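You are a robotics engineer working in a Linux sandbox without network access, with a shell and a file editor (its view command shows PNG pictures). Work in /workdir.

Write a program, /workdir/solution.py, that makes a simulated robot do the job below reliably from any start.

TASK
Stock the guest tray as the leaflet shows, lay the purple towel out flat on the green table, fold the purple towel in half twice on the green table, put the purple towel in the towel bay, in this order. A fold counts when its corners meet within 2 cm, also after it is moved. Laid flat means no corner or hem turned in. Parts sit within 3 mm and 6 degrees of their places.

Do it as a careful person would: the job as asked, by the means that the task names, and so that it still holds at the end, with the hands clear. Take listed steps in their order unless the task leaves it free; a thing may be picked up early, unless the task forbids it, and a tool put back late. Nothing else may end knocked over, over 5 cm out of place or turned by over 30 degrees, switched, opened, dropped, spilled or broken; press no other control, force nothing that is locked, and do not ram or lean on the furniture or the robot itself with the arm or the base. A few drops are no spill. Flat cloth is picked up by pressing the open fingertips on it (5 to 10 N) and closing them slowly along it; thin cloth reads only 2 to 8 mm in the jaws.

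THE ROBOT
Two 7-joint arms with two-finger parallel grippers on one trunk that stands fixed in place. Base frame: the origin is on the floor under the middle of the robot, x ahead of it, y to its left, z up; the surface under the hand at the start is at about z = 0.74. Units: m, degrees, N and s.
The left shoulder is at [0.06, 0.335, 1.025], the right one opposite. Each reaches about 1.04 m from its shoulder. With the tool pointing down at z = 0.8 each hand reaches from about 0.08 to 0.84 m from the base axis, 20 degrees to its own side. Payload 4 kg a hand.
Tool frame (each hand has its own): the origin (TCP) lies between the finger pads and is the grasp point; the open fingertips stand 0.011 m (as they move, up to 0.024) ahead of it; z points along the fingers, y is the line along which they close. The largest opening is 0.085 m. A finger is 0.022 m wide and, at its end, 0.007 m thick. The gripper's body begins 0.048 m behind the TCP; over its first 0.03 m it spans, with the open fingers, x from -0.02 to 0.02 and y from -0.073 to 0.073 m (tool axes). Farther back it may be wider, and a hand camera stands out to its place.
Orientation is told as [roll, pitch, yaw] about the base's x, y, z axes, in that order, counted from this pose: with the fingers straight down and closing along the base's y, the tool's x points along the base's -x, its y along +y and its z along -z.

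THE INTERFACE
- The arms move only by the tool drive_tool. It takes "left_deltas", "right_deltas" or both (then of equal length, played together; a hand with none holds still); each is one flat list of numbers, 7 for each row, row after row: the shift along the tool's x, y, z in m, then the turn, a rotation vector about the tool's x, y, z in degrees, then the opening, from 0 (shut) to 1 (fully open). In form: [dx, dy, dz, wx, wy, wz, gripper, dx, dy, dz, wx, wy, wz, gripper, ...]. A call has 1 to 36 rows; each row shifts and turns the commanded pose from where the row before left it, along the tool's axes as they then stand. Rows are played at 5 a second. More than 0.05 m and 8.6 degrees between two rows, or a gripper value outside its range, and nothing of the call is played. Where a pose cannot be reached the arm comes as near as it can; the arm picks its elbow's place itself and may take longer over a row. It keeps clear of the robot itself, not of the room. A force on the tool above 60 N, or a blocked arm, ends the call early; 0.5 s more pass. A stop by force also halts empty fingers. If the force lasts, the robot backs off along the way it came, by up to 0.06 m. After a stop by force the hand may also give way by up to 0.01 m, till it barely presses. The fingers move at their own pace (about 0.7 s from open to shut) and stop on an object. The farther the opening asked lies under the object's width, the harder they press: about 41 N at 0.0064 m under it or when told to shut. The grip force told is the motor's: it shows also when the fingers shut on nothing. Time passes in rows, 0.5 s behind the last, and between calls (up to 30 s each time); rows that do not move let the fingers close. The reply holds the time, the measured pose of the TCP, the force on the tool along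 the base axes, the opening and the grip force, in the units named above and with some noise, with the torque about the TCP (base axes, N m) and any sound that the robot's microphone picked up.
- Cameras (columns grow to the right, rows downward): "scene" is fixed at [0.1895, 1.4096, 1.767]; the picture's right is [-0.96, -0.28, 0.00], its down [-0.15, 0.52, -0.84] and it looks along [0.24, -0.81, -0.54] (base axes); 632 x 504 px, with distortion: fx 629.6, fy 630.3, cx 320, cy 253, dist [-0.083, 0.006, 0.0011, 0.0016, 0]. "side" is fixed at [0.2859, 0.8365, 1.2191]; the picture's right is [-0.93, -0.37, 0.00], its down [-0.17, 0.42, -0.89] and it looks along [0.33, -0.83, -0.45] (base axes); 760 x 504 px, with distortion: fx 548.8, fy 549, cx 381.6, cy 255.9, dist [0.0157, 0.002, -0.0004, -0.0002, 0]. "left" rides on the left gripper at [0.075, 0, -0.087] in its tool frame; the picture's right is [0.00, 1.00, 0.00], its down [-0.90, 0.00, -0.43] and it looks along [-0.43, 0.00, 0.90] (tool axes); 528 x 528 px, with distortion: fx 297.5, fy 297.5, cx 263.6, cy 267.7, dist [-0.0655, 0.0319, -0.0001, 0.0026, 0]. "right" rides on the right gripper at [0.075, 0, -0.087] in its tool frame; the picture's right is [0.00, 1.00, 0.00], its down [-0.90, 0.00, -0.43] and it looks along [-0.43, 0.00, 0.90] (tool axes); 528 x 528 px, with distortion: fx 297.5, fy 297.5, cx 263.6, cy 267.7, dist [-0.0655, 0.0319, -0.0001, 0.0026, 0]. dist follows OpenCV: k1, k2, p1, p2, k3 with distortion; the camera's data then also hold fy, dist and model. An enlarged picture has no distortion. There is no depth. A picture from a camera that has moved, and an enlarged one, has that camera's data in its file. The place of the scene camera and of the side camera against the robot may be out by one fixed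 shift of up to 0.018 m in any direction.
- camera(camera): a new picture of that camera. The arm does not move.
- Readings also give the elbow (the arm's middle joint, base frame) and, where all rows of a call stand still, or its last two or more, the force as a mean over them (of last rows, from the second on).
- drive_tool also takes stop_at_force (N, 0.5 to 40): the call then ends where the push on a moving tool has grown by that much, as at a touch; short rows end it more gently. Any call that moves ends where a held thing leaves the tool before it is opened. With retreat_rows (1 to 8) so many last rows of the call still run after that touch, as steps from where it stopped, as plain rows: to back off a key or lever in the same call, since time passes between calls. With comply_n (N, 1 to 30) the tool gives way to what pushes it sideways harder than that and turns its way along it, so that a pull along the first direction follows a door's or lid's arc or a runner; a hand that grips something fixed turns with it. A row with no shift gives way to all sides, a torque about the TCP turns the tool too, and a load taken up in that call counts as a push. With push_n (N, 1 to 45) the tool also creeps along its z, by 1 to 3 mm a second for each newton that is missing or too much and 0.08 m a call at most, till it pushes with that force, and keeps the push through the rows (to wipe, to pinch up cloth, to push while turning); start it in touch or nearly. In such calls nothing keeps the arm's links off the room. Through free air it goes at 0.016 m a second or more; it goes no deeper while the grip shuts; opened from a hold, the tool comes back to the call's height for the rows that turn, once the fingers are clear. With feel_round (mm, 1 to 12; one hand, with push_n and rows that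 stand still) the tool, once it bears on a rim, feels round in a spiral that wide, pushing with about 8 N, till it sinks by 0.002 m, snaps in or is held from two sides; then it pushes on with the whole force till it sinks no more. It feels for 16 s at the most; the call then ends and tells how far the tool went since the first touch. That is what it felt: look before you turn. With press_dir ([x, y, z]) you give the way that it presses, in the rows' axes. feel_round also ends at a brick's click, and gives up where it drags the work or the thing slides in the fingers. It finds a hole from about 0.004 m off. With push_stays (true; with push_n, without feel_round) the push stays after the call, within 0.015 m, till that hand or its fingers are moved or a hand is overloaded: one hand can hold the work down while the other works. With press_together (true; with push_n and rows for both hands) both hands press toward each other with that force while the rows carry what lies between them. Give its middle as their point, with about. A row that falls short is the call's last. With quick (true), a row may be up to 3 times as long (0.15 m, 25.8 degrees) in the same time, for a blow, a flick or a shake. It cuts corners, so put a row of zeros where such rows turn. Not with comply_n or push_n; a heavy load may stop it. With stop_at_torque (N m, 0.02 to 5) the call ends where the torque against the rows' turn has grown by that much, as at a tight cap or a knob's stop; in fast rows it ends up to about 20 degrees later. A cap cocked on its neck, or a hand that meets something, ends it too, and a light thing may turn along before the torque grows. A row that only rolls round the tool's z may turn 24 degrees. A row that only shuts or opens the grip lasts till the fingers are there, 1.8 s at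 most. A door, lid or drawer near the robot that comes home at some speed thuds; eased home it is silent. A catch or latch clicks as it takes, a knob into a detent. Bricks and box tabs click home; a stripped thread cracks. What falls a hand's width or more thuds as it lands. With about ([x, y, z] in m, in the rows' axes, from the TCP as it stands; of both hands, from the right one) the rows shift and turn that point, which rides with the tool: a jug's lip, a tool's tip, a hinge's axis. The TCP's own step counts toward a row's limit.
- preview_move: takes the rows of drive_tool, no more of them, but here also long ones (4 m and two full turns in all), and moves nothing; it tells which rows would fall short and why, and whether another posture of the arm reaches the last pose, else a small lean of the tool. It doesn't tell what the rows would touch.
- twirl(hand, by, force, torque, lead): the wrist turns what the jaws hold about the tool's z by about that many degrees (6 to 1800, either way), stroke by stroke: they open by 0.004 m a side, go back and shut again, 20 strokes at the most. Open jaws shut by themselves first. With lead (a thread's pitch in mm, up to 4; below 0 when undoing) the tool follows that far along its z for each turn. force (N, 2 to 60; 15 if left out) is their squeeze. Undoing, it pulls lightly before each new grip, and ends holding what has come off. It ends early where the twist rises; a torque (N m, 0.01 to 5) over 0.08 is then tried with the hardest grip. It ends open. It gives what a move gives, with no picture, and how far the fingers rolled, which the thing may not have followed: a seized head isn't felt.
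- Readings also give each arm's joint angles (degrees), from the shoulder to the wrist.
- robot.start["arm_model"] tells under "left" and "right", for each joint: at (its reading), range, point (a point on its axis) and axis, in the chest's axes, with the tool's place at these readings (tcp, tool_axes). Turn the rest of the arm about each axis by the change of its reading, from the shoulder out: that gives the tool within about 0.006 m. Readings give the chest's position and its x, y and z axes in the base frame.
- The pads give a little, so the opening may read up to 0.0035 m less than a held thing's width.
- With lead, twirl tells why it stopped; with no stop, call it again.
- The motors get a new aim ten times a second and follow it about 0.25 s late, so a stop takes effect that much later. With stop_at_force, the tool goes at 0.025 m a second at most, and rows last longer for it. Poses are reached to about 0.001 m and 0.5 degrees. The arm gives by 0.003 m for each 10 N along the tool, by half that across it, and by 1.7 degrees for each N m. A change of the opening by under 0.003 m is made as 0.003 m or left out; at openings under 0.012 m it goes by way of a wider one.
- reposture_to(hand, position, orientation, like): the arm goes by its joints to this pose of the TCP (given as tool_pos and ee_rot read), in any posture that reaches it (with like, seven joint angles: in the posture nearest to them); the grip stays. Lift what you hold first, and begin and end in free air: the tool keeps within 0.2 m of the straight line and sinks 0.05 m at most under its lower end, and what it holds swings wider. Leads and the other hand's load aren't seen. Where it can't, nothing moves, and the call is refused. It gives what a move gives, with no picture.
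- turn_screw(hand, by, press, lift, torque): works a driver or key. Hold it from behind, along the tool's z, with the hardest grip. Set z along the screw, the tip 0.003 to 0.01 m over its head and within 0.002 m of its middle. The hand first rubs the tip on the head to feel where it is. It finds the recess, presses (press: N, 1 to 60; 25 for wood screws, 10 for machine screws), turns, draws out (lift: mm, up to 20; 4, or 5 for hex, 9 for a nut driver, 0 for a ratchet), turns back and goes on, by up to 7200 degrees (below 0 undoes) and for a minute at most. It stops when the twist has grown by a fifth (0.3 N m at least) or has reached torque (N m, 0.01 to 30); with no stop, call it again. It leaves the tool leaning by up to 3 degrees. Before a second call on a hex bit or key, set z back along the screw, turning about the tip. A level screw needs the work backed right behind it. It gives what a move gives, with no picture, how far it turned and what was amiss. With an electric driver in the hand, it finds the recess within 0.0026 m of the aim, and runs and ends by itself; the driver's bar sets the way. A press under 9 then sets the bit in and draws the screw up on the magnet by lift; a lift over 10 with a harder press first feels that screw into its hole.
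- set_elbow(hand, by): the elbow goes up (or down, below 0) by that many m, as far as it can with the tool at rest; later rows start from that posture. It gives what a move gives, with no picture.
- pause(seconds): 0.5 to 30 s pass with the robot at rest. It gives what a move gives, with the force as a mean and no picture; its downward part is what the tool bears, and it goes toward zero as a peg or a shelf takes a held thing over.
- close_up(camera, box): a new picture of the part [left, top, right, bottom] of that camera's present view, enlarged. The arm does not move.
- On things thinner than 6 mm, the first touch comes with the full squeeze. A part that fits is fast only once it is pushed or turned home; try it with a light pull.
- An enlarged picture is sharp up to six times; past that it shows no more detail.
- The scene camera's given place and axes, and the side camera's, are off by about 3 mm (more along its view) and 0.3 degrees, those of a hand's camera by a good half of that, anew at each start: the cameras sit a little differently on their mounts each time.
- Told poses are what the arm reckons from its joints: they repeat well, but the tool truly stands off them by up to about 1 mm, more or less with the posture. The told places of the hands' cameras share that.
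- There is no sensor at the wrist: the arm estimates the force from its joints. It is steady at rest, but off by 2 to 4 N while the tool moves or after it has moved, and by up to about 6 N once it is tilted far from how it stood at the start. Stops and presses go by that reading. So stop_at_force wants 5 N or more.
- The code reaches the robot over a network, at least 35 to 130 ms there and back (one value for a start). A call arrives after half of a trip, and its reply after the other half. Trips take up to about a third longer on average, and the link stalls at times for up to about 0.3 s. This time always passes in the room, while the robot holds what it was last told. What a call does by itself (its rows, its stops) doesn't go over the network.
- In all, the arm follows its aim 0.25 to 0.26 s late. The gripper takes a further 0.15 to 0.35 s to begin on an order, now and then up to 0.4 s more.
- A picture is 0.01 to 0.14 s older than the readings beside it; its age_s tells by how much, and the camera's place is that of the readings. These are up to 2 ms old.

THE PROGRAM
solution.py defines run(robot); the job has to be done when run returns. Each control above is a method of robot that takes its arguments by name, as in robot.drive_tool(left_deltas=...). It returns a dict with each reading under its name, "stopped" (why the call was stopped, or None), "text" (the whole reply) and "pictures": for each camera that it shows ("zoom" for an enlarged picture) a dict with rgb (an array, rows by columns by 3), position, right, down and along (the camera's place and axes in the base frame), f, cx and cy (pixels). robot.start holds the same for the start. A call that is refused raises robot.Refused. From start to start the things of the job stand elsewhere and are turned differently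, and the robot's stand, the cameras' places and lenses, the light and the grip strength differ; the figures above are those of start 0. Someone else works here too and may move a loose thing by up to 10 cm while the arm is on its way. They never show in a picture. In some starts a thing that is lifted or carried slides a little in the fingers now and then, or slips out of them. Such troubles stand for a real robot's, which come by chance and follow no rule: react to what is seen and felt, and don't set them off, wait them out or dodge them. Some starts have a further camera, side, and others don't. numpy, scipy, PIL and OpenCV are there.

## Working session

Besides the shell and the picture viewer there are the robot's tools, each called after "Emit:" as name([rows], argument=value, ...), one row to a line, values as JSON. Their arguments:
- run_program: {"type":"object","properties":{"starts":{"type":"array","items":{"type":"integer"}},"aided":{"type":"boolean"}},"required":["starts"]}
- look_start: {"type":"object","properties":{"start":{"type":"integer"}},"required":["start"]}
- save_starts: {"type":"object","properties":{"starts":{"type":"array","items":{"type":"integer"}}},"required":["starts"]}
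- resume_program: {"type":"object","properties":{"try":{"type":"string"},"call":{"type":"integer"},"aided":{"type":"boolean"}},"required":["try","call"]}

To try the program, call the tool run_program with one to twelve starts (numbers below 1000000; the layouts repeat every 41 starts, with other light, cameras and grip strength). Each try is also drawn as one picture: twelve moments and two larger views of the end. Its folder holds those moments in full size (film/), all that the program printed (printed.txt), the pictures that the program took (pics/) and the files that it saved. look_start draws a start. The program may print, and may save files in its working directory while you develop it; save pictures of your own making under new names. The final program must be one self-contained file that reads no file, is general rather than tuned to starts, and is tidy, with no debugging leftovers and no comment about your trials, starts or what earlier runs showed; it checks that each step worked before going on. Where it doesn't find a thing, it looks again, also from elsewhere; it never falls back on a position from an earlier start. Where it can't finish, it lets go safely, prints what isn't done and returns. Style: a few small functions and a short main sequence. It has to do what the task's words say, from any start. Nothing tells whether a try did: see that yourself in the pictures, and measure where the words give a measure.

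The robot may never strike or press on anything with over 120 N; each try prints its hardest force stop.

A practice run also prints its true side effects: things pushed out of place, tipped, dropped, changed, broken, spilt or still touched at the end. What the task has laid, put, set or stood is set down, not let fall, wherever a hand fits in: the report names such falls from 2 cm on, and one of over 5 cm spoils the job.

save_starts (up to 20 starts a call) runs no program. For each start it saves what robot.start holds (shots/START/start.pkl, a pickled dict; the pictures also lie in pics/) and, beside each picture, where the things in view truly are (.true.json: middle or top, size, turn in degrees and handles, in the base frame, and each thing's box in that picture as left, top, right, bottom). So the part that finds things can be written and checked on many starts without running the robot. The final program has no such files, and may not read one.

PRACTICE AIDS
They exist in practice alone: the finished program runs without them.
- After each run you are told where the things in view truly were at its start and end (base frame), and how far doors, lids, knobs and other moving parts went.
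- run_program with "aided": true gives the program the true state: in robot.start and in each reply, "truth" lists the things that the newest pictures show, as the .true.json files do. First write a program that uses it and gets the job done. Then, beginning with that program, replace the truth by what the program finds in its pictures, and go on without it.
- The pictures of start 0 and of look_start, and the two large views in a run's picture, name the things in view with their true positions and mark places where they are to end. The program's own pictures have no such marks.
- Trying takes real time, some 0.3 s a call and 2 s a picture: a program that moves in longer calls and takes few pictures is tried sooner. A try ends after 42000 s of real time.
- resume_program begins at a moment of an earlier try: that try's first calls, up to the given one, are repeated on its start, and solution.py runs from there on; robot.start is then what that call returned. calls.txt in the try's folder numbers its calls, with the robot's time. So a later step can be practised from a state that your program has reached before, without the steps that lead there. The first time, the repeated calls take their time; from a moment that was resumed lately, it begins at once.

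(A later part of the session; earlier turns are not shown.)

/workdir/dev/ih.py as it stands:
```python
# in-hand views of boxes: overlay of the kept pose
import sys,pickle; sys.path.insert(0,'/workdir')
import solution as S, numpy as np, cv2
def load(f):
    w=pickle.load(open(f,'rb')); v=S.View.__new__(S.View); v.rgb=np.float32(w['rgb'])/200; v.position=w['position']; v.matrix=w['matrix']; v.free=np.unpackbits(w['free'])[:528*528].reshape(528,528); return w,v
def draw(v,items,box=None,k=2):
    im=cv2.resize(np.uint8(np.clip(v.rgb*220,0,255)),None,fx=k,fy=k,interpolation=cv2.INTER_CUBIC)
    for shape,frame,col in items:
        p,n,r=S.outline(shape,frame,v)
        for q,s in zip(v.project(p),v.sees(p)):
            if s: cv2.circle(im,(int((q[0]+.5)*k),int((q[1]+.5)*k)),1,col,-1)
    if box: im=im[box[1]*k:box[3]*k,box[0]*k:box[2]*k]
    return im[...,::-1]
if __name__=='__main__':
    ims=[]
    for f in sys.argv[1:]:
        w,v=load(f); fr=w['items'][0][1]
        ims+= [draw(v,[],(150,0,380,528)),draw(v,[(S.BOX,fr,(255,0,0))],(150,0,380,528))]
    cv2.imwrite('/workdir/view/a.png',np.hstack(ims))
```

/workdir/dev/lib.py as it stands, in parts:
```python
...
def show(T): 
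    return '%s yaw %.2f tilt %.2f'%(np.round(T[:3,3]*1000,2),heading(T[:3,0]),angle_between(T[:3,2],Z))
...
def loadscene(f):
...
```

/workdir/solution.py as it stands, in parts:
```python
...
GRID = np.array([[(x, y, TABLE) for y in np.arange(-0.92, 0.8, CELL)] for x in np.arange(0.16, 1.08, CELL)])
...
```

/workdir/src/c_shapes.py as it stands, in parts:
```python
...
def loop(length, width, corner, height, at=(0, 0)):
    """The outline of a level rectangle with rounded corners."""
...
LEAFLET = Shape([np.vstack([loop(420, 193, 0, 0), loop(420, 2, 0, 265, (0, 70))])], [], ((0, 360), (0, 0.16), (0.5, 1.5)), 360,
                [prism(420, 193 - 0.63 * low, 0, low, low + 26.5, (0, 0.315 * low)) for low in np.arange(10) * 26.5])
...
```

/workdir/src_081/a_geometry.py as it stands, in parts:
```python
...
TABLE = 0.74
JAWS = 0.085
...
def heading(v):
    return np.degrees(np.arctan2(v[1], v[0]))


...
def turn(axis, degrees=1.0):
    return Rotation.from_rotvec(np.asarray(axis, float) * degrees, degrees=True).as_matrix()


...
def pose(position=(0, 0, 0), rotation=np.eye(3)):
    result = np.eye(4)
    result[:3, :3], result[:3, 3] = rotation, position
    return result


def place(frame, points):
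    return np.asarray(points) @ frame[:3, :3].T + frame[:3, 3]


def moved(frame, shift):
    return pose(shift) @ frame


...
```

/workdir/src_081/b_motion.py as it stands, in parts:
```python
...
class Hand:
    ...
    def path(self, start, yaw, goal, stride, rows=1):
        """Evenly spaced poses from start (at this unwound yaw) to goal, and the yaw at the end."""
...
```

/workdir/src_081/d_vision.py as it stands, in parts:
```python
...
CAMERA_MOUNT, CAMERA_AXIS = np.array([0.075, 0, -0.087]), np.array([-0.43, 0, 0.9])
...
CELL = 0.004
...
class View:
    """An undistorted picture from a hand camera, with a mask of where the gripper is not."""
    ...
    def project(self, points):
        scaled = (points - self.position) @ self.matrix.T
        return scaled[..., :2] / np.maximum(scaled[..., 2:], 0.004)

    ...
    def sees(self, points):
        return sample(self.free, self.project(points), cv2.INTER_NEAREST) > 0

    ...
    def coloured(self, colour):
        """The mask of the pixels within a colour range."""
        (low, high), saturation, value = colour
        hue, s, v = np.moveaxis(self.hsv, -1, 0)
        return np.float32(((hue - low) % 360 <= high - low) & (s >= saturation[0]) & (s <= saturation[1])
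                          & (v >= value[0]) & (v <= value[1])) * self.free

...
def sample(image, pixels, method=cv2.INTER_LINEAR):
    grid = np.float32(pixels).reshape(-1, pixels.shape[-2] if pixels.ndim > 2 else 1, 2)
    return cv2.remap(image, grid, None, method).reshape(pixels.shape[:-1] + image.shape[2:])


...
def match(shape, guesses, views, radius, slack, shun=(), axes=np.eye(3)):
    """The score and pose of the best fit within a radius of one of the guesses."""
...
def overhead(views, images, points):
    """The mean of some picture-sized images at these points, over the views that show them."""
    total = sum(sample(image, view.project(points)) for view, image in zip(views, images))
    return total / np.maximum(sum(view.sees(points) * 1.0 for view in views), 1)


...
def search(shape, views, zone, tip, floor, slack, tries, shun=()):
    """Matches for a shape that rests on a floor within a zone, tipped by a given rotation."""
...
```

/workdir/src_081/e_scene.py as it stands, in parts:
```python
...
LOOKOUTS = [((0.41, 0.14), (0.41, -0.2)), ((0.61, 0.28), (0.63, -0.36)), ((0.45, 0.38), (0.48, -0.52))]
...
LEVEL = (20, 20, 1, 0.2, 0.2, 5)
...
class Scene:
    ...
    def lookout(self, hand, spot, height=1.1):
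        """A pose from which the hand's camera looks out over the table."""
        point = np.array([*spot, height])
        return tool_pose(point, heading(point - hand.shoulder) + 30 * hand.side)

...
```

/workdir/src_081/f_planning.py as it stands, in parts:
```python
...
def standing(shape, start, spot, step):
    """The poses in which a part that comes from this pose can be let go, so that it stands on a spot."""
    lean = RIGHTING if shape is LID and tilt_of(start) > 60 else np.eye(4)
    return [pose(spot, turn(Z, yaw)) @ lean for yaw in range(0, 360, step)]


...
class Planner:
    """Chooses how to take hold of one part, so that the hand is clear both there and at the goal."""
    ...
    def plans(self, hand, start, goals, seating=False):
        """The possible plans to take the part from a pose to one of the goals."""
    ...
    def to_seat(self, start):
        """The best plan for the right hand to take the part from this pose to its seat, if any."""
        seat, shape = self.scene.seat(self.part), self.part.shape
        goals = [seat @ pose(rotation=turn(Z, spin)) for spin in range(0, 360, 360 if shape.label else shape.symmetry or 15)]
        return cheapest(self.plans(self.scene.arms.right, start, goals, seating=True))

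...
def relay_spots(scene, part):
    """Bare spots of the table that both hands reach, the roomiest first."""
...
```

```bash
cd /workdir; head -50 runs/083_start658/log.txt | cut -c1-200; cd dev; python3 tx.py 083; grep -A200 "TOWEL look" ../runs/083_start592/log.txt | cut -c1-260 | tail -60
```

```text
[14 15 32] update tray 0.86 [ 520.1 -497.9  740. ] yaw -96.8 tilt 0.2
[14 15 41] update board 0.75 [456.3 192.2 738.1] yaw 87.3 tilt 0.1
[14 15 43] update cup 0.77 [317.3 294.1 746.3] yaw 2.3 tilt 0.4
[14 15 45] update lid 0.81 [404.4 250.1 747.9] yaw -2.0 tilt 1.6
[14 15 54] update toothbrush box 0.82 [580.4 261.7 747.1] yaw 87.1 tilt 0.2
[14 15 63] update toothbrush box 0.84 [577.5 201.5 747.1] yaw 87.3 tilt 0.3
[14 15 67] update soap dish 0.79 [339.7 151.6 746.5] yaw 87.2 tilt 6.5
[14 15 70] update soap 0.92 [420.  148.6 745.2] yaw 87.2 tilt 1.1
[14 15 71] update shampoo 0.8 [568.9 126.7 746.4] yaw -1.1 tilt 0.2
[14 15 72] update body wash 0.8 [498.8 130.3 747.5] yaw -0.9 tilt 0.2
[14 15 84] Trouble: Trouble('neither hand can get at the cup')
[26 50 122] update tray 0.8 [ 521.6 -498.6  739.6] yaw -96.8 tilt 0.2
[26 50 122] update board 0.77 [456.2 192.  737.8] yaw 87.3 tilt 0.2
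[26 50 122] update lid 1.05 [404.7 249.9 748.4] yaw -0.4 tilt 3.4
[26 50 123] update toothbrush box 1.0 [580.2 261.3 748.3] yaw 87.0 tilt 0.4
[26 50 123] update toothbrush box 1.04 [577.5 201.3 747. ] yaw 87.1 tilt 0.3
[26 50 123] update soap dish 1.05 [340.  152.4 746.7] yaw 87.2 tilt 2.2
[26 50 123] update soap 1.12 [420.1 148.9 746. ] yaw 87.3 tilt 1.4
[26 50 124] update shampoo 0.94 [568.7 127.4 747.4] yaw 1.7 tilt 0.2
[26 50 124] update body wash 0.98 [498.6 130.5 748.4] yaw -1.3 tilt 0.3
[26 50 139] update cup 0.68 [317.2 293.9 745.9] yaw 1.1 tilt 0.5
[26 50 144] Trouble: Trouble('neither hand can get at the cup')
[40 88 188] update tray 0.86 [ 520.1 -498.1  740.2] yaw -96.8 tilt 0.3
[40 88 188] update board 0.8 [456.1 192.2 738. ] yaw 87.3 tilt 0.1
[40 88 188] update lid 1.03 [404.1 250.  747.5] yaw -0.4 tilt 1.5
[40 88 188] update toothbrush box 1.02 [580.5 261.5 745.8] yaw 87.6 tilt 0.2
[40 88 189] update toothbrush box 0.94 [577.4 201.4 746.6] yaw 87.4 tilt 0.2
[40 88 189] update soap dish 1.07 [338.6 151.7 747.4] yaw 87.9 tilt 8.4
[40 88 189] update soap 1.06 [418.9 148.1 746.4] yaw 87.1 tilt 5.0
[40 88 189] update shampoo 0.9 [568.6 126.8 746.3] yaw 2.9 tilt 0.1
[40 88 190] update body wash 0.96 [498.6 130.2 747. ] yaw -3.5 tilt 0.1
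[40 88 241] update cup 0.58 [316.6 294.5 745.6] yaw 1.2 tilt 0.3
[40 88 246] Trouble: Trouble('neither hand can get at the cup')
[54 133 294] update tray 0.86 [ 522.9 -498.   740.7] yaw -96.8 tilt 0.3
[54 133 295] update board 0.74 [456.3 191.9 737.8] yaw 87.3 tilt 0.2
[54 133 296] update lid 1.02 [404.2 249.8 747.4] yaw 1.4 tilt 1.3
[54 133 296] update toothbrush box 1.0 [580.2 261.1 746.5] yaw 86.7 tilt 0.3
[54 133 297] update toothbrush box 0.96 [577.2 201.2 746.5] yaw 86.8 tilt 0.2
[54 133 297] update soap dish 0.97 [342.4 152.8 744.5] yaw 87.5 tilt 10.2
[54 133 297] update soap 1.08 [421.4 147.7 745.7] yaw 86.9 tilt 6.3
[54 133 298] update shampoo 0.97 [568.9 126.2 746.8] yaw 8.6 tilt 0.3
[54 133 298] update body wash 1.01 [498.8 129.4 746.6] yaw -5.9 tilt 0.3
[54 133 384] update cup 0.52 [317.1 294.  746.8] yaw -0.3 tilt 0.2
[54 133 390] Trouble: Trouble('neither hand can get at the cup')
[68 179 437] update tray 0.88 [ 520.5 -498.1  739.2] yaw -96.7 tilt 0.4
[68 179 437] update board 0.76 [456.  192.2 737.9] yaw 87.3 tilt 0.3
[68 179 438] update lid 1.0 [404.2 249.9 748.7] yaw 1.8 tilt 2.2
[68 179 438] update toothbrush box 1.03 [579.9 261.4 747.4] yaw 87.6 tilt 0.2
[68 179 439] update toothbrush box 1.04 [577.  201.4 747.4] yaw 86.8 tilt 0.3
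[68 179 439] update soap dish 1.01 [340.5 155.2 745. ] yaw 87.4 tilt 10.2
083_557 d2 T0 l1  AB,DC   0, 13   0, -5 | aim  -2,  8 | ABD   3, 11   4,  2   4, -5 zB 20 [16 16] | bay   5,  3   4, -6   4, -3 zB 20 [ 9  9] 
083_573 d1 T0 r1  AB,DC   0, 11  -9, -4 | aim  -7,  7 | ABD  -2, 10  -9, 10  -4, -4 zB 21 [14 14] | bay  -5,  9  -8,  8  -8,  7 zB 21 [11 11] 
083_580 d3 T0 l1  AB,DC   5, 12   1, -2 | aim  -8,  8 | ABD   1, 12  -7,  5   4, -1 zB 24 [13 13] | bay  -2, 16 -11,  8   1,  7 zB 23 [13 16] 
083_584 d2 T0 r1  AB,DC  -2, 13   0,-10 | aim  -3,  3 | ABD   4, -1  -2,  0   3,-10 zB 23 [10 11] | bay  -1,  3  -1, -3   1,  0 zB 21 [ 6  6] 
083_592 d2 T4 l1  AB,DC -28, -3  -3, -6 | aim   1,  4 | ABD -21, 15  -3, -2  -1, -7 zB 22 [29 29] | bay  -8, 10   5,-17   3,-10 zB 18 [30 30] 
083_616 d2 T0 l1  AB,DC  -1, 10  -3, -6 | aim  -4,  7 | ABD   1,  7  -4,  0   1, -6 zB 26 [13 13] | bay  -1,  8  -5, -3  -3,  2 zB 27 [11 11] 
083_617 d1 T1 l1  AB,DC  -2, 10  -4,  0 | aim  -5, 13 | ABD -11, 11  -6,  4  -1,  1 zB 21 [14 15] | bay  -8,  9  -8,  4  -4,  9 zB 21 [ 9 11] 
083_658 d0 T12 
[364 772 1349]    true [[730, 165, 743], [418, 217, 743], [443, -82, 752], [625, -116, 750]] 0.78 0.784
[365 776 1362] TOWEL let go 
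[365 776 1362]    true [[730, 165, 743], [418, 232, 743], [412, -83, 743], [626, -116, 750]] 0.83 0.784
[368 778 1366] TOWEL look [[732, 163], [421, 233], [412, -83], [627, -122]] [318 316 218 303] 0.0798
[368 778 1366]    true [[730, 165, 743], [418, 232, 743], [412, -83, 743], [626, -116, 750]] 0.83 0.784
[368 778 1366] flat spot 0.0329 [552.  72. 740.] yaw 0.0 tilt 0.0
[371 786 1391] TOWEL pinched [('left', 0.005, 'G27.1', [-3.4, -0.4, 6.0], array([0.4631, 0.2134, 0.7671]), np.float64(0.0457), [23.7, 37.6, 9.2, 116.8, -11.2, 21.4, 85.6]), ('right', 0.0043, 'G43.6', [-0.4, 1.2, 6.5], array([ 0.4544, -0.066 ,  0.7682]), np.flo
[371 786 1391]    true [[729, 166, 743], [464, 226, 744], [455, -83, 744], [628, -115, 749]] 0.73 0.784
[373 796 1453] TOWEL laid 
[373 796 1453]    true [[714, 236, 743], [443, 224, 752], [443, -84, 751], [715, -81, 744]] 0.9 0.773
[374 800 1466] TOWEL let go 
[374 800 1466]    true [[714, 236, 743], [399, 225, 743], [402, -86, 743], [715, -81, 744]] 0.98 0.751
[377 802 1470] TOWEL look [[714, 235], [402, 222], [402, -84], [715, -80]] [312 306 313 315] 0.0962
[377 802 1470]    true [[714, 236, 743], [399, 225, 743], [402, -86, 743], [715, -81, 744]] 0.98 0.751
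[379 805 1473] shown 304 1.0
[381 810 1494] TOWEL pinched [('left', 0.0043, 'G43.6', [-1.4, -0.8, 7.8], array([0.6715, 0.2219, 0.7692]), np.float64(0.046), [15.6, 61.6, 14.7, 57.3, -14.6, 67.4, 88.0]), ('right', 0.0043, 'G44.0', [2.1, 3.1, 4.9], array([ 0.6724, -0.0662,  0.7674]), np.floa
[381 810 1494]    true [[670, 235, 747], [400, 226, 743], [402, -87, 743], [672, -78, 749]] 0.9 0.767
[382 814 1515] TOWEL turned 
[382 814 1515]    true [[445, 208, 760], [400, 226, 743], [402, -88, 743], [446, -81, 765]] 0.5 0.781
[383 818 1526] TOWEL let go 
[383 818 1526]    true [[429, 231, 758], [401, 228, 743], [400, -87, 743], [403, -81, 760]] 0.51 0.763
[389 821 1533] TOWEL look [[557, 223], [404, 222], [400, -85], [555, -95]] [152 306 154 318] 0.0481
[389 821 1533]    true [[429, 231, 758], [401, 228, 743], [400, -87, 743], [403, -81, 760]] 0.51 0.763
[389 821 1533] AIM [[406, 229, 740], [401, -86, 740], [473, 225, 740], [472, -45, 740]] left 1
[392 828 1540] shown 382 0.95
[394 833 1565] TOWEL pinched [('left', 0.0068, 'G34.8', [-1.8, 2.7, 7.8], array([0.4718, 0.183 , 0.7723]), np.float64(0.0468), [27.6, 40.7, 22.3, 111.7, -44.5, 36.5, 27.8])]
[394 833 1565]    true [[426, 176, 790], [425, 219, 743], [400, -87, 743], [403, -80, 760]] 0.47 0.79
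[395 837 1588] TOWEL turned 
[395 837 1588]    true [[427, -58, 810], [408, -19, 770], [400, -88, 743], [403, -81, 759]] 0.25 0.81
[396 841 1601] TOWEL let go 
[396 841 1601]    true [[421, -103, 749], [403, -86, 762], [400, -88, 743], [401, -81, 756]] 0.26 0.779
[399 847 1608] tray 0.93 [ 662.3 -373.8  739.5] yaw -18.7 tilt 0.0 moved [-2, -7]
[405 853 1616] TOWEL look [[558, 59], [400, 67], [401, -84], [553, -95]] [158 151 152 154] 0.0239
[405 853 1616]    true [[421, -103, 749], [403, -86, 762], [400, -88, 743], [401, -81, 756]] 0.26 0.779
[405 853 1616] stow options [0.0053, 0.0062, 0.0033, 0.0086, 0.0146, 0.0006, 0.0084, 0.0149] [[0, 9], [0, 9], [0, 9], [0, -24], [0, -24]]
[408 859 1623] shown 482 1.0
[410 865 1655] TOWEL pinched [('right', 0.0108, 'G40.1', [1.9, 1.3, 10.0], array([ 0.4545, -0.0482,  0.777 ]), np.float64(0.0607), [13.8, 42.5, -14.7, 109.3, -23.2, 22.1, -3.4])]
[410 865 1655]    true [[426, -57, 765], [411, -41, 802], [410, -65, 752], [408, -60, 766]] 0.22 0.802
[411 868 1671] TOWEL let go 
[411 868 1671]    true [[417, -104, 747], [399, -88, 759], [399, -94, 743], [398, -87, 752]] 0.27 0.782
[414 872 1676] TOWEL look [[556, 51], [398, 61], [404, -92], [559, -87]] [158 152 155 138] 0.0239
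[414 872 1676]    true [[417, -104, 747], [399, -88, 759], [399, -94, 743], [398, -87, 752]] 0.27 0.782
[414 872 1676] stow options [0.0051, 0.006, 0.0027, 0.0086, 0.0146, 0.0065, 0.0079, 0.0148] [[0, 9], [0, 9], [0, 9], [0, -24], [0, -24]]
[417 878 1682] shown 515 1.0
[419 884 1718] TOWEL pinched [('right', 0.0122, 'G38.3', [0.4, 1.6, 8.8], array([ 0.4806, -0.0444,  0.7735]), np.float64(0.0623), [14.2, 44.6, -12.8, 103.9, -23.0, 26.1, -0.7])]
[419 884 1718]    true [[428, -73, 753], [409, -64, 789], [415, -80, 743], [408, -69, 761]] 0.23 0.798
[420 887 1741] TOWEL lifted 
[420 887 1741]    true [[420, 29, 891], [395, 53, 916], [411, 19, 865], [400, 37, 890]] 0.11 0.931
[421 895 1799] TOWEL over 
[421 895 1799]    true [[621, -361, 897], [605, -331, 925], [625, -374, 850], [605, -347, 895]] 0.1 0.939
[422 899 1841] TOWEL in (0.0104, 28.2, [2.5, 1.7, 2.3])
[422 899 1841]    true [[571, -475, 791], [568, -400, 796], [555, -478, 779], [552, -467, 784]] 0.2 0.821
[423 902 1856] TOWEL let go 
[423 902 1856]    true [[538, -501, 753], [533, -471, 763], [533, -489, 748], [533, -479, 756]] 0.27 0.798
[423 902 1856] bay [ 639.7 -440.   745. ] yaw -18.7 tilt 0.0 outward [-0.27 -0.96  0.  ]
[425 908 1862] tray 0.8 [ 662.  -373.9  739.6] yaw -18.8 tilt 0.0 moved [-2, -1]
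[425 908 1862] TOWEL stowed [[737, -427], [594, -340], [538, -497], [682, -546]] [167 167 152 131] 0.0247
[425 908 1862]    true [[538, -501, 753], [533, -471, 763], [533, -489, 748], [533, -479, 756]] 0.27 0.798
[425 908 1862] in bay [-92, -101, -5] [86, 79, -5]
[426 910 1864] end
```

```bash
cd /workdir; python3 - <<'E'
import cv2,numpy as np,pickle,glob
import solution as S
d='runs/083_start658/'
w=pickle.load(open(sorted(glob.glob(d+'s0*.pkl'))[0],'rb')); print(w['balances'])
sh=S.GRID.shape[:2]; m=[np.unpackbits(x)[:sh[0]*sh[1]].reshape(sh) for x in w['maps']]
im=np.uint8(np.dstack([m[0]*120+m[2]*130,m[1]*200,m[0]*60+m[2]*190]))[::-1,::-1]
fs=[f for h in('left','right') for f in sorted(glob.glob(d+f'/pics/0[01]*_{h}.png'))[1:4]]
ims=[cv2.resize(cv2.imread(f),(400,400),interpolation=cv2.INTER_AREA) for f in fs]
top=np.vstack([np.hstack(ims[:3]),np.hstack(ims[3:])])
im=cv2.resize(im,None,fx=1.5,fy=1.5); pad=np.zeros((im.shape[0],1200,3),np.uint8); pad[:,:im.shape[1]]=im
cv2.imwrite('view/ex.png',np.vstack([top,pad]))
E
```

```text
{'left': array([0.75507492, 0.82229743, 0.81304347]), 'right': array([0.68693495, 0.75547831, 0.71948897])}
```

View /workdir/view/ex.png

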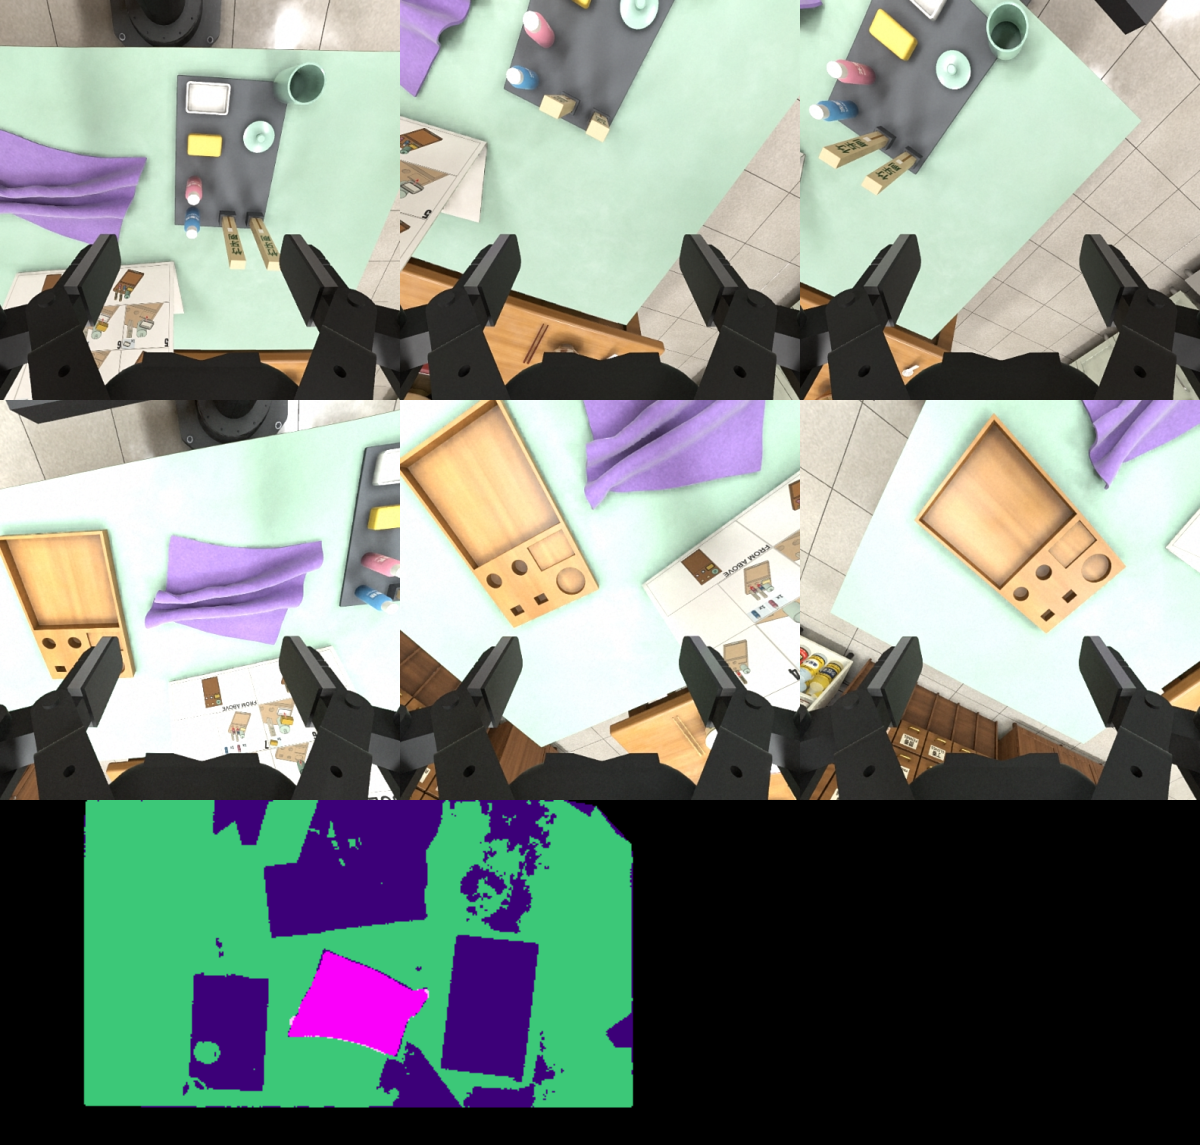

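```bash
cd /workdir; ls dev | tr '\n' ' '; grep -l "maps" dev/*.py
```

```text
dev/lib.py
dev/mkexp.py
dev/mkres.py
```

```bash
cd /workdir; cat dev/lib.py; cat dev/mkres.py | head -40; sed -n 1,40p dev/t84.py
```

```text
import sys,glob,types
sys.path.insert(0,'/workdir/dev')
from common import load,truth,sheet,label
import pickle, time
exec(''.join(open(f).read() for f in sorted(glob.glob('/workdir/src/*.py'))))
np.set_printoptions(precision=4,suppress=True,linewidth=200)
def draw(view,items,scale=2,crop=None,im=None):
    im=cv2.resize(np.uint8(np.clip(view.rgb,0,1)*255),None,fx=scale,fy=scale,interpolation=cv2.INTER_CUBIC)
    for shape,frame in items:
        p,n,r=outline(shape,frame,view)
        for (u,v),s in zip(view.project(p),view.sees(p)):
            if abs(u)<2000 and abs(v)<2000: cv2.circle(im,(int(round((u+.5)*scale-.5)),int(round((v+.5)*scale-.5))),1 if scale>2 else 0,(255,0,0) if s else (0,0,255),-1)
    if crop is not None:
        c,h=crop; u,v=(view.project(c)*scale).astype(int); h=int(h*scale)
        im=cv2.copyMakeBorder(im,h,h,h,h,cv2.BORDER_CONSTANT); u=np.clip(u,0,im.shape[1]-2*h); v=np.clip(v,0,im.shape[0]-2*h); im=im[v:v+2*h,u:u+2*h]
    return im
def balance(v,g=None):
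    g=np.float32((0.6,0.75,0.66)/v.table_colour()) if g is None else g
    v.rgb=v.rgb*g; return g
def show(T): 
    return '%s yaw %.2f tilt %.2f'%(np.round(T[:3,3]*1000,2),heading(T[:3,0]),angle_between(T[:3,2],Z))
def toolof(d,h): return pose(d[h+'_tool_pos'],Rotation.from_euler('xyz',d[h+'_ee_rot'],degrees=True).as_matrix()@DOWN)
def survey_views(s,run='013'):
    P=pickle.load(open(f'runs/{run}_start{s}/survey.pkl','rb')); d=load(s); V={}
    for h in('left','right'):
        shots=[(d['pictures'][h],toolof(d,h),JAWS)]+[(p,p['tool'],p['width']) for p in P if p['hand']==h]
        m=camera_mount(shots); g=(0.6,0.75,0.66)/np.median([View(*x,m).table_colour() for x in shots],0)
        V[h]=[View(*x,m,g) for x in shots]; V[h+'m']=m
    return V
NAMES={'green rinsing cup':CUP,'green cup lid':LID,'toothbrush box':BOX,'white soap dish':DISH,'yellow soap bar':SOAP,'shampoo bottle':BLUE_BOTTLE,'body wash bottle':PINK_BOTTLE,'guest tray':TRAY,'leaflet':LEAFLET}
class FakeRobot:
    class Refused(Exception): pass
def loadscene(f):
    d=pickle.load(open(f,'rb')); r=FakeRobot(); r.start=d['latest']; sc=Scene(Arms(r))
    for t,(n,F,lost,seated) in zip([sc.tray,sc.board,sc.leaflet,*sc.parts],d['things']):
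        t.frame,t.lost=F,lost
        if seated is not None: t.seated=seated
    sc.holders=[Thing('holder',HOLDER,F) for F in d['holders']]
    N=GRID.shape[0]*GRID.shape[1]; sc.table,sc.bare,sc.towel=[np.unpackbits(m)[:N].reshape(GRID.shape[:2])>0 for m in d['maps']]
    sc.mounts={h:d['mounts'][h.name] for h in sc.arms.hands}; sc.balances={h:d['balances'][h.name] for h in sc.arms.hands}
    return sc
import json
def run_view(d,sc,f):
    """View from a run's saved picture; f = basename like 041_left"""
    h=f.split('_')[1]; hand=getattr(sc.arms,h); s=int(d.rstrip('/').split('start')[-1])
    def cam(p): return pose(p['position'],np.array([p['right'],p['down'],p['along']]).T)
    p=json.load(open(f'{d}/pics/{f}.json')); p['rgb']=cv2.imread(f'{d}/pics/{f}.png')[...,::-1].copy()
    p0=json.load(open(f'{d}/pics/000_{h}.json'))
    s0=load(s); rel=inverse(cam(s0['pictures'][h]))@toolof(s0,h)
    return View(p,cam(p)@rel,JAWS,sc.mounts[hand],sc.balances[hand])
# solution.py for resume_program: restores a dumped scene and runs a body
import pickle,base64,glob,zlib
from mkvar import *
def res(run,body,var,dev={}):
    mk(dict(TOWEL,**dev),var,{})
    s=pickle.load(open(sorted(glob.glob(f'/workdir/runs/{run}/s0*.pkl'))[0],'rb')); s.pop('all'); s.pop('latest')
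    blob=base64.b64encode(zlib.compress(pickle.dumps(s))).decode()
    open('/workdir/solution.py','a').write('''
import base64,zlib
def run(robot):
    d=pickle.loads(zlib.decompress(base64.b64decode(%r)))
    arms=Arms.__new__(Arms); arms.robot=robot; arms.latest=robot.start if 'left_tool_pos' in robot.start else robot.pause(seconds=0.5)
    arms.left,arms.right=arms.hands=Hand(arms,'left',1),Hand(arms,'right',-1)
    scene=sc=Scene(arms); watch(sc)
    if DEV['film']:
        try: robot.start['pictures']=robot.camera(camera='side')['pictures']
        except robot.Refused: robot.start['pictures']=robot.camera(camera='scene')['pictures']
    for t,(n,F,lost,seated) in zip([sc.tray,sc.board,sc.leaflet,*sc.parts],d['things']):
        t.frame,t.lost=F,lost
        if seated is not None: t.seated=seated
    sc.holders=[Thing('holder',HOLDER,F) for F in d['holders']]
    N=GRID.shape[0]*GRID.shape[1]; sc.table,sc.bare,sc.towel=[np.unpackbits(m)[:N].reshape(GRID.shape[:2])>0 for m in d['maps']]
    sc.mounts={h:d['mounts'][h.name] for h in sc.arms.hands}; sc.balances={h:d['balances'][h.name] for h in sc.arms.hands}
    sc.towel=away_from(arms.right.aim[:3,3]/2+arms.left.aim[:3,3]/2)<0.08
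    %s
''' % (blob,body))
import sys,re,glob,pickle; sys.path.insert(0,'/workdir/dev')
from ih import *
from solution import *
normals=np.array([Y,-Y])
M={'old':[(x,0,z) for x in (-0.006,-0.004,0.004,0.006) for z in np.arange(0.105,0.14,0.002)],
   'mid':[(x,0,z) for x in (-0.002,0,0.002) for z in np.arange(0.084,0.096,0.002)]}
M['both']=M['old']+M['mid']*3
def stat(frame,views,marks):
    marks=np.array(marks)[:,None]+0.009*normals
    seen=[contrast(v,frame,marks,marks*(1,1,-1)+0.16*Z,normals) for v in views]
    w=sum(np.maximum(f-0.1,0).sum() for i,f in seen)
    return sum(i@np.maximum(f-0.1,0) for i,f in seen),w
R=[]
for f in sorted(glob.glob('/workdir/runs/0[3-7]*_start*/v*toothbrushbox_c*.pkl')):
    if 'check1' in f: continue
    try:
        w,v=load(f); vs=[v]+([load(f.replace('check0','check1'))[1]] if 'check0' in f else [])
    except Exception as e: continue
    fr=w['items'][0][1]; ts=[t for t in w['truth'] or [] if 'toothbrush' in t['name'] and 'tilt' in t]
    t=min(ts,key=lambda t:distance(t['centre'],place(fr,BOX.middle)),default=None)
    R.append((f[14:-4],t and t['tilt'],t and round(distance(t['centre'],place(fr,BOX.middle))*1000),round(tilt_of(fr)),{k:stat(fr,vs,m) for k,m in M.items()}))
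pickle.dump(R,open('/tmp/t84.pkl','wb'))
for kind in ('check','close'):
    N=[r for r in R if kind in r[0] and r[1] is not None and r[1]<10 and r[2]<6]
    print(kind,len(N),'weights',np.round(np.percentile([r[4]['old'][1] for r in N],[0,5,25,50,75,100]),2))
    for k in M: print('  ',k,'sum',np.round(np.percentile([r[4][k][0] for r in N],[0,5,50,75,95,99,100]),3),'mean where w>.08',np.round(np.percentile([r[4][k][0]/r[4][k][1] for r in N if r[4][k][1]>0.08],[0,5,50,95,99,100]),2))
for r in R:
    if (r[1] is not None and r[1]>=10) or r[3]>10: print(r[0].replace('toothbrushbox_','').replace('_start','_'),r[1:4],'w %.2f'%r[4]['old'][1],*['%s %.3f'%(k,s[0]) for k,s in r[4].items()])
```

```bash
cd /workdir; cat > dev/b1.py <<'E'
from lib import *
import os
for d in sys.argv[1:]:
    sc=loadscene(sorted(glob.glob(f'runs/{d}/s0*.pkl'))[0]); cup=sc.parts[0]
    print(d,'leaflet',sc.leaflet.frame is not None and show(sc.leaflet.frame),'spots',[np.round(s,3) for s in relay_spots(sc,cup)])
    p=Planner(sc,cup); print(' seat from own place',p.to_seat(cup.frame))
    for s in relay_spots(sc,cup):
        q=p.to_seat(pose(s)); print('  ',s,q and q.cost,[len(p.plans(h,cup.frame,standing(cup.shape,cup.frame,s,15))) for h in sc.arms.hands])
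E
python3 dev/b1.py 083_start658 083_start617 2>&1 | cut -c1-300
```

```text
083_start658 leaflet [ 642.11 -613.64  740.06] yaw -90.17 tilt 0.01 spots [array([ 0.392, -0.068,  0.74 ]), array([ 0.392, -0.008,  0.74 ]), array([ 0.38 , -0.128,  0.74 ])]
 seat from own place None
   [ 0.392 -0.068  0.74 ] None [506, 0]
   [ 0.392 -0.008  0.74 ] None [484, 0]
   [ 0.38  -0.128  0.74 ] None [484, 0]
083_start617 leaflet [ 840.57 -260.35  740.07] yaw -85.47 tilt 0.00 spots [array([ 0.392, -0.048,  0.74 ]), array([0.392, 0.012, 0.74 ]), array([ 0.38 , -0.108,  0.74 ])]
 seat from own place None
   [ 0.392 -0.048  0.74 ] 0.6513931913925326 [506, 0]
   [0.392 0.012 0.74 ] 0.6588931913925327 [484, 0]
   [ 0.38  -0.108  0.74 ] 0.6513931913925326 [484, 0]
```

```bash
cd /workdir; cat > dev/lf.py <<'E'
# leaflet finding on the first tours of earlier runs
from lib import *
import os
def tour_views(d,sc):
    V=[]
    for hand in sc.arms.hands:
        fs=sorted(glob.glob(f'{d}/pics/0[01]*_{hand.name}.png'))[1:4]
        for f,spots in zip(fs,LOOKOUTS):
            p=json.load(open(f[:-3]+'json')); p['rgb']=cv2.imread(f)[...,::-1].copy()
            tool=sc.lookout(hand,spots[hand.side<0]); tool=moved(tool,np.array(p['position'])-place(tool,CAMERA_MOUNT))
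            V.append(View(p,tool,JAWS,sc.mounts[hand],sc.balances[hand]))
    return V
def cases():
    out={}
    for d in sorted(glob.glob('runs/*_start*')):
        fs=sorted(glob.glob(d+'/s0*.pkl'))
        if not fs or not os.path.exists(d+'/pics/000_left.png'): continue
        if len(glob.glob(f'{d}/pics/0[01]*_left.png'))<4: continue
        w=pickle.load(open(fs[0],'rb'))
        if not fs[0].endswith('s014.pkl'): continue
        out[int(d.split('start')[1])]=(d,fs[0],w)
    return out
def truths(C):
    T={}
    for s,(d,f,w) in C.items():
        for n,tr in w.get('all') or []:
            for t in tr or []:
                if t['name']=='leaflet': T[s%41]=t
    for f in glob.glob('shots/*/pics/*.true.json'):
        j=json.load(open(f)); j=j if isinstance(j,list) else next(v for v in j.values() if isinstance(v,list))
        for t in j:
            if t.get('name')=='leaflet': T.setdefault(int(f.split('/')[1])%41,t)
    return T
def err(F,t):
    if F is None: return None
    R=turn(Z,t['yaw']); e=(F[:3,3]-t['centre'])@R
    return [round(e[0]*1000),round(e[1]*1000),round(heading(F[:3,0])-t['yaw'])]
if __name__=='__main__':
    C=cases(); T=truths(C); print(len(C),len(T))
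    for k in sorted(T): print(k,T[k]['centre'],T[k]['yaw'],end=' | ')
    print()
    for s,(d,f,w) in C.items():
        if s%41 in T:
            e=err(w['things'][2][1],T[s%41])
            if e is None or abs(e[0])>12 or abs(e[1])>12 or abs(e[2])>2: print(d,e)
E
python3 dev/lf.py 2>&1 | cut -c1-2500
```

```text
100 21
0 [0.874, 0.087, 0.873] -105.0 | 2 [0.827, -0.117, 0.873] -83.0 | 3 [0.837, -0.137, 0.873] -91.0 | 4 [0.856, -0.02, 0.873] -86.0 | 6 [0.818, -0.088, 0.873] -87.0 | 8 [0.855, 0.059, 0.873] -105.0 | 11 [0.841, -0.031, 0.873] -98.0 | 13 [0.867, 0.029, 0.873] -77.0 | 14 [0.905, 0.082, 0.873] -98.0 | 16 [0.891, 0.077, 0.873] -79.0 | 19 [0.865, -0.122, 0.873] -84.0 | 25 [0.853, -0.273, 0.873] -88.0 | 26 [0.812, -0.065, 0.873] -86.0 | 27 [0.798, -0.14, 0.873] -85.0 | 28 [0.866, -0.16, 0.873] -92.0 | 29 [0.807, -0.01, 0.873] -106.0 | 32 [0.825, -0.068, 0.873] -84.0 | 33 [0.951, -0.25, 0.873] -90.0 | 35 [0.897, 0.062, 0.873] -86.0 | 38 [0.808, -0.073, 0.873] -97.0 | 39 [0.797, 0.042, 0.873] -80.0 | 
runs/077_start574 [33, 2, -1]
runs/083_start617 [144, -4, -2]
runs/080_start619 [79, 8, 4]
runs/083_start658 [470, -244, -7]
```

```bash
cd /workdir; cat > dev/lf2.py <<'E'
from lf import *
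C=cases(); T=truths(C)
for k in range(41):
    if k not in T:
        F=[w['things'][2][1] for s,(d,f,w) in C.items() if s%41==k and w['things'][2][1] is not None]
        if F: T[k]=dict(centre=np.median([x[:3,3] for x in F],0),yaw=np.median([heading(x[:3,0]) for x in F]),n=len(F))
if __name__=='__main__':
  for s,(d,f,w) in C.items():
    e=err(w['things'][2][1],T[s%41]) if s%41 in T else None
    if e is None or abs(e[0])>12 or abs(e[1])>12 or abs(e[2])>2: print(d,e,T.get(s%41,{}).get('n'))
  for s in map(int,sys.argv[1:]):
    d,f,w=C[s]; sc=loadscene(f); V=tour_views(d,sc); t=time.time()
    R=list(search(LEAFLET,V,sc.table,np.eye(3),TABLE,LEVEL,4))
    tr=T[s%41]; true=pose((*tr['centre'][:2],TABLE),turn(Z,tr['yaw']))
    print(s,'old',err(w['things'][2][1],tr),'new',[(round(a,2),err(F,tr)) for a,F in R],'true',round(match(LEAFLET,[true],V,0.01,LEVEL)[0],2),round(time.time()-t))
E
python3 dev/lf2.py 574 617 619 658 580 592 557 573 2>&1 | cut -c1-400
```

```text
runs/056_start352 [131, 0, 2] 5
runs/077_start574 [33, 2, -1] None
runs/077_start597 [34, -5, 0] 3
runs/083_start617 [144, -4, -2] None
runs/080_start619 [79, 8, 4] None
runs/083_start658 [470, -244, -7] None
574 old [33, 2, -1] new [(np.float64(0.5), [-3, 2, 0]), (np.float64(0.28), [987, -167, 105]), (np.float64(0.29), [-334, -543, 103])] true 0.34 4
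617 old [144, -4, -2] new [(np.float64(0.41), [82, 0, 180]), (np.float64(0.44), [-817, -196, 263]), (np.float64(0.14), [258, -725, -52])] true 0.36 4
619 old [79, 8, 4] new [(np.float64(0.44), [0, 3, 182]), (np.float64(0.42), [-816, -263, 86]), (np.float64(0.18), [715, -520, 109])] true 0.34 3
658 old [470, -244, -7] new [(np.float64(0.44), [89, 0, 180]), (np.float64(0.41), [-821, -210, 263]), (np.float64(0.14), [280, -725, -52])] true 0.36 4
580 old [2, 0, 0] new [(np.float64(0.38), [1, 1, 178]), (np.float64(0.49), [-820, -117, 87]), (np.float64(0.41), [825, -293, -93])] true 0.37 4
592 old [-1, -5, 0] new [(np.float64(0.32), [0, 0, 186]), (np.float64(0.38), [-324, -669, -1]), (np.float64(0.47), [807, -225, 89])] true 0.33 5
557 old [3, 0, -1] new [(np.float64(0.51), [-644, -538, 181]), (np.float64(0.21), [76, -39, 227]), (np.float64(0.27), [811, -481, 89])] true 0.22 3
573 old [0, -1, 1] new [(np.float64(0.5), [-1, 0, 181]), (np.float64(0.43), [900, -90, 108]), (np.float64(0.39), [-662, -625, 108])] true 0.34 3
```

```bash
cd /workdir; cat > dev/lf3.py <<'E'
from lf2 import *
rows=[]
for s in map(int,sys.argv[1:]):
    d,f,w=C[s]; sc=loadscene(f); V=tour_views(d,sc); tr=T[s%41]; true=pose((*tr['centre'][:2],TABLE),turn(Z,tr['yaw']))
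    G=GRID[100:,60:370]
    ims=[]
    for vs in (V[:3],V[3:]):
        ims.append(np.clip(sum(sample(v.rgb*v.free[...,None],v.project(G)) for v in vs)/np.maximum(sum(v.sees(G)*1.0 for v in vs),1)[...,None],0,1))
    white=overhead(V,[v.coloured(LEAFLET.colour) for v in V],G); ims.append(np.dstack([white,white>0.5,white]))
    im=np.uint8(np.dstack([x for x in ims])*255)
    out=[]
    for k in range(3):
        x=im[...,3*k:3*k+3].copy()
        for F,c in ((true,(255,0,0)),(w['things'][2][1],(0,0,255))):
            P=place(F,loop(420,193,0,0)); cv2.polylines(x,[np.int32((P-G[0,0])[:,1::-1]/CELL)],True,c,1)
        out.append(cv2.resize(x[::-1,::-1],None,fx=1.4,fy=1.4))
    rows.append(np.hstack(out))
cv2.imwrite('view/ex.png',np.vstack(rows)[...,::-1])
E
python3 dev/lf3.py 352 574 597 617 619 658 557 2>&1 | cut -c1-400
```

```text
(no output)
```

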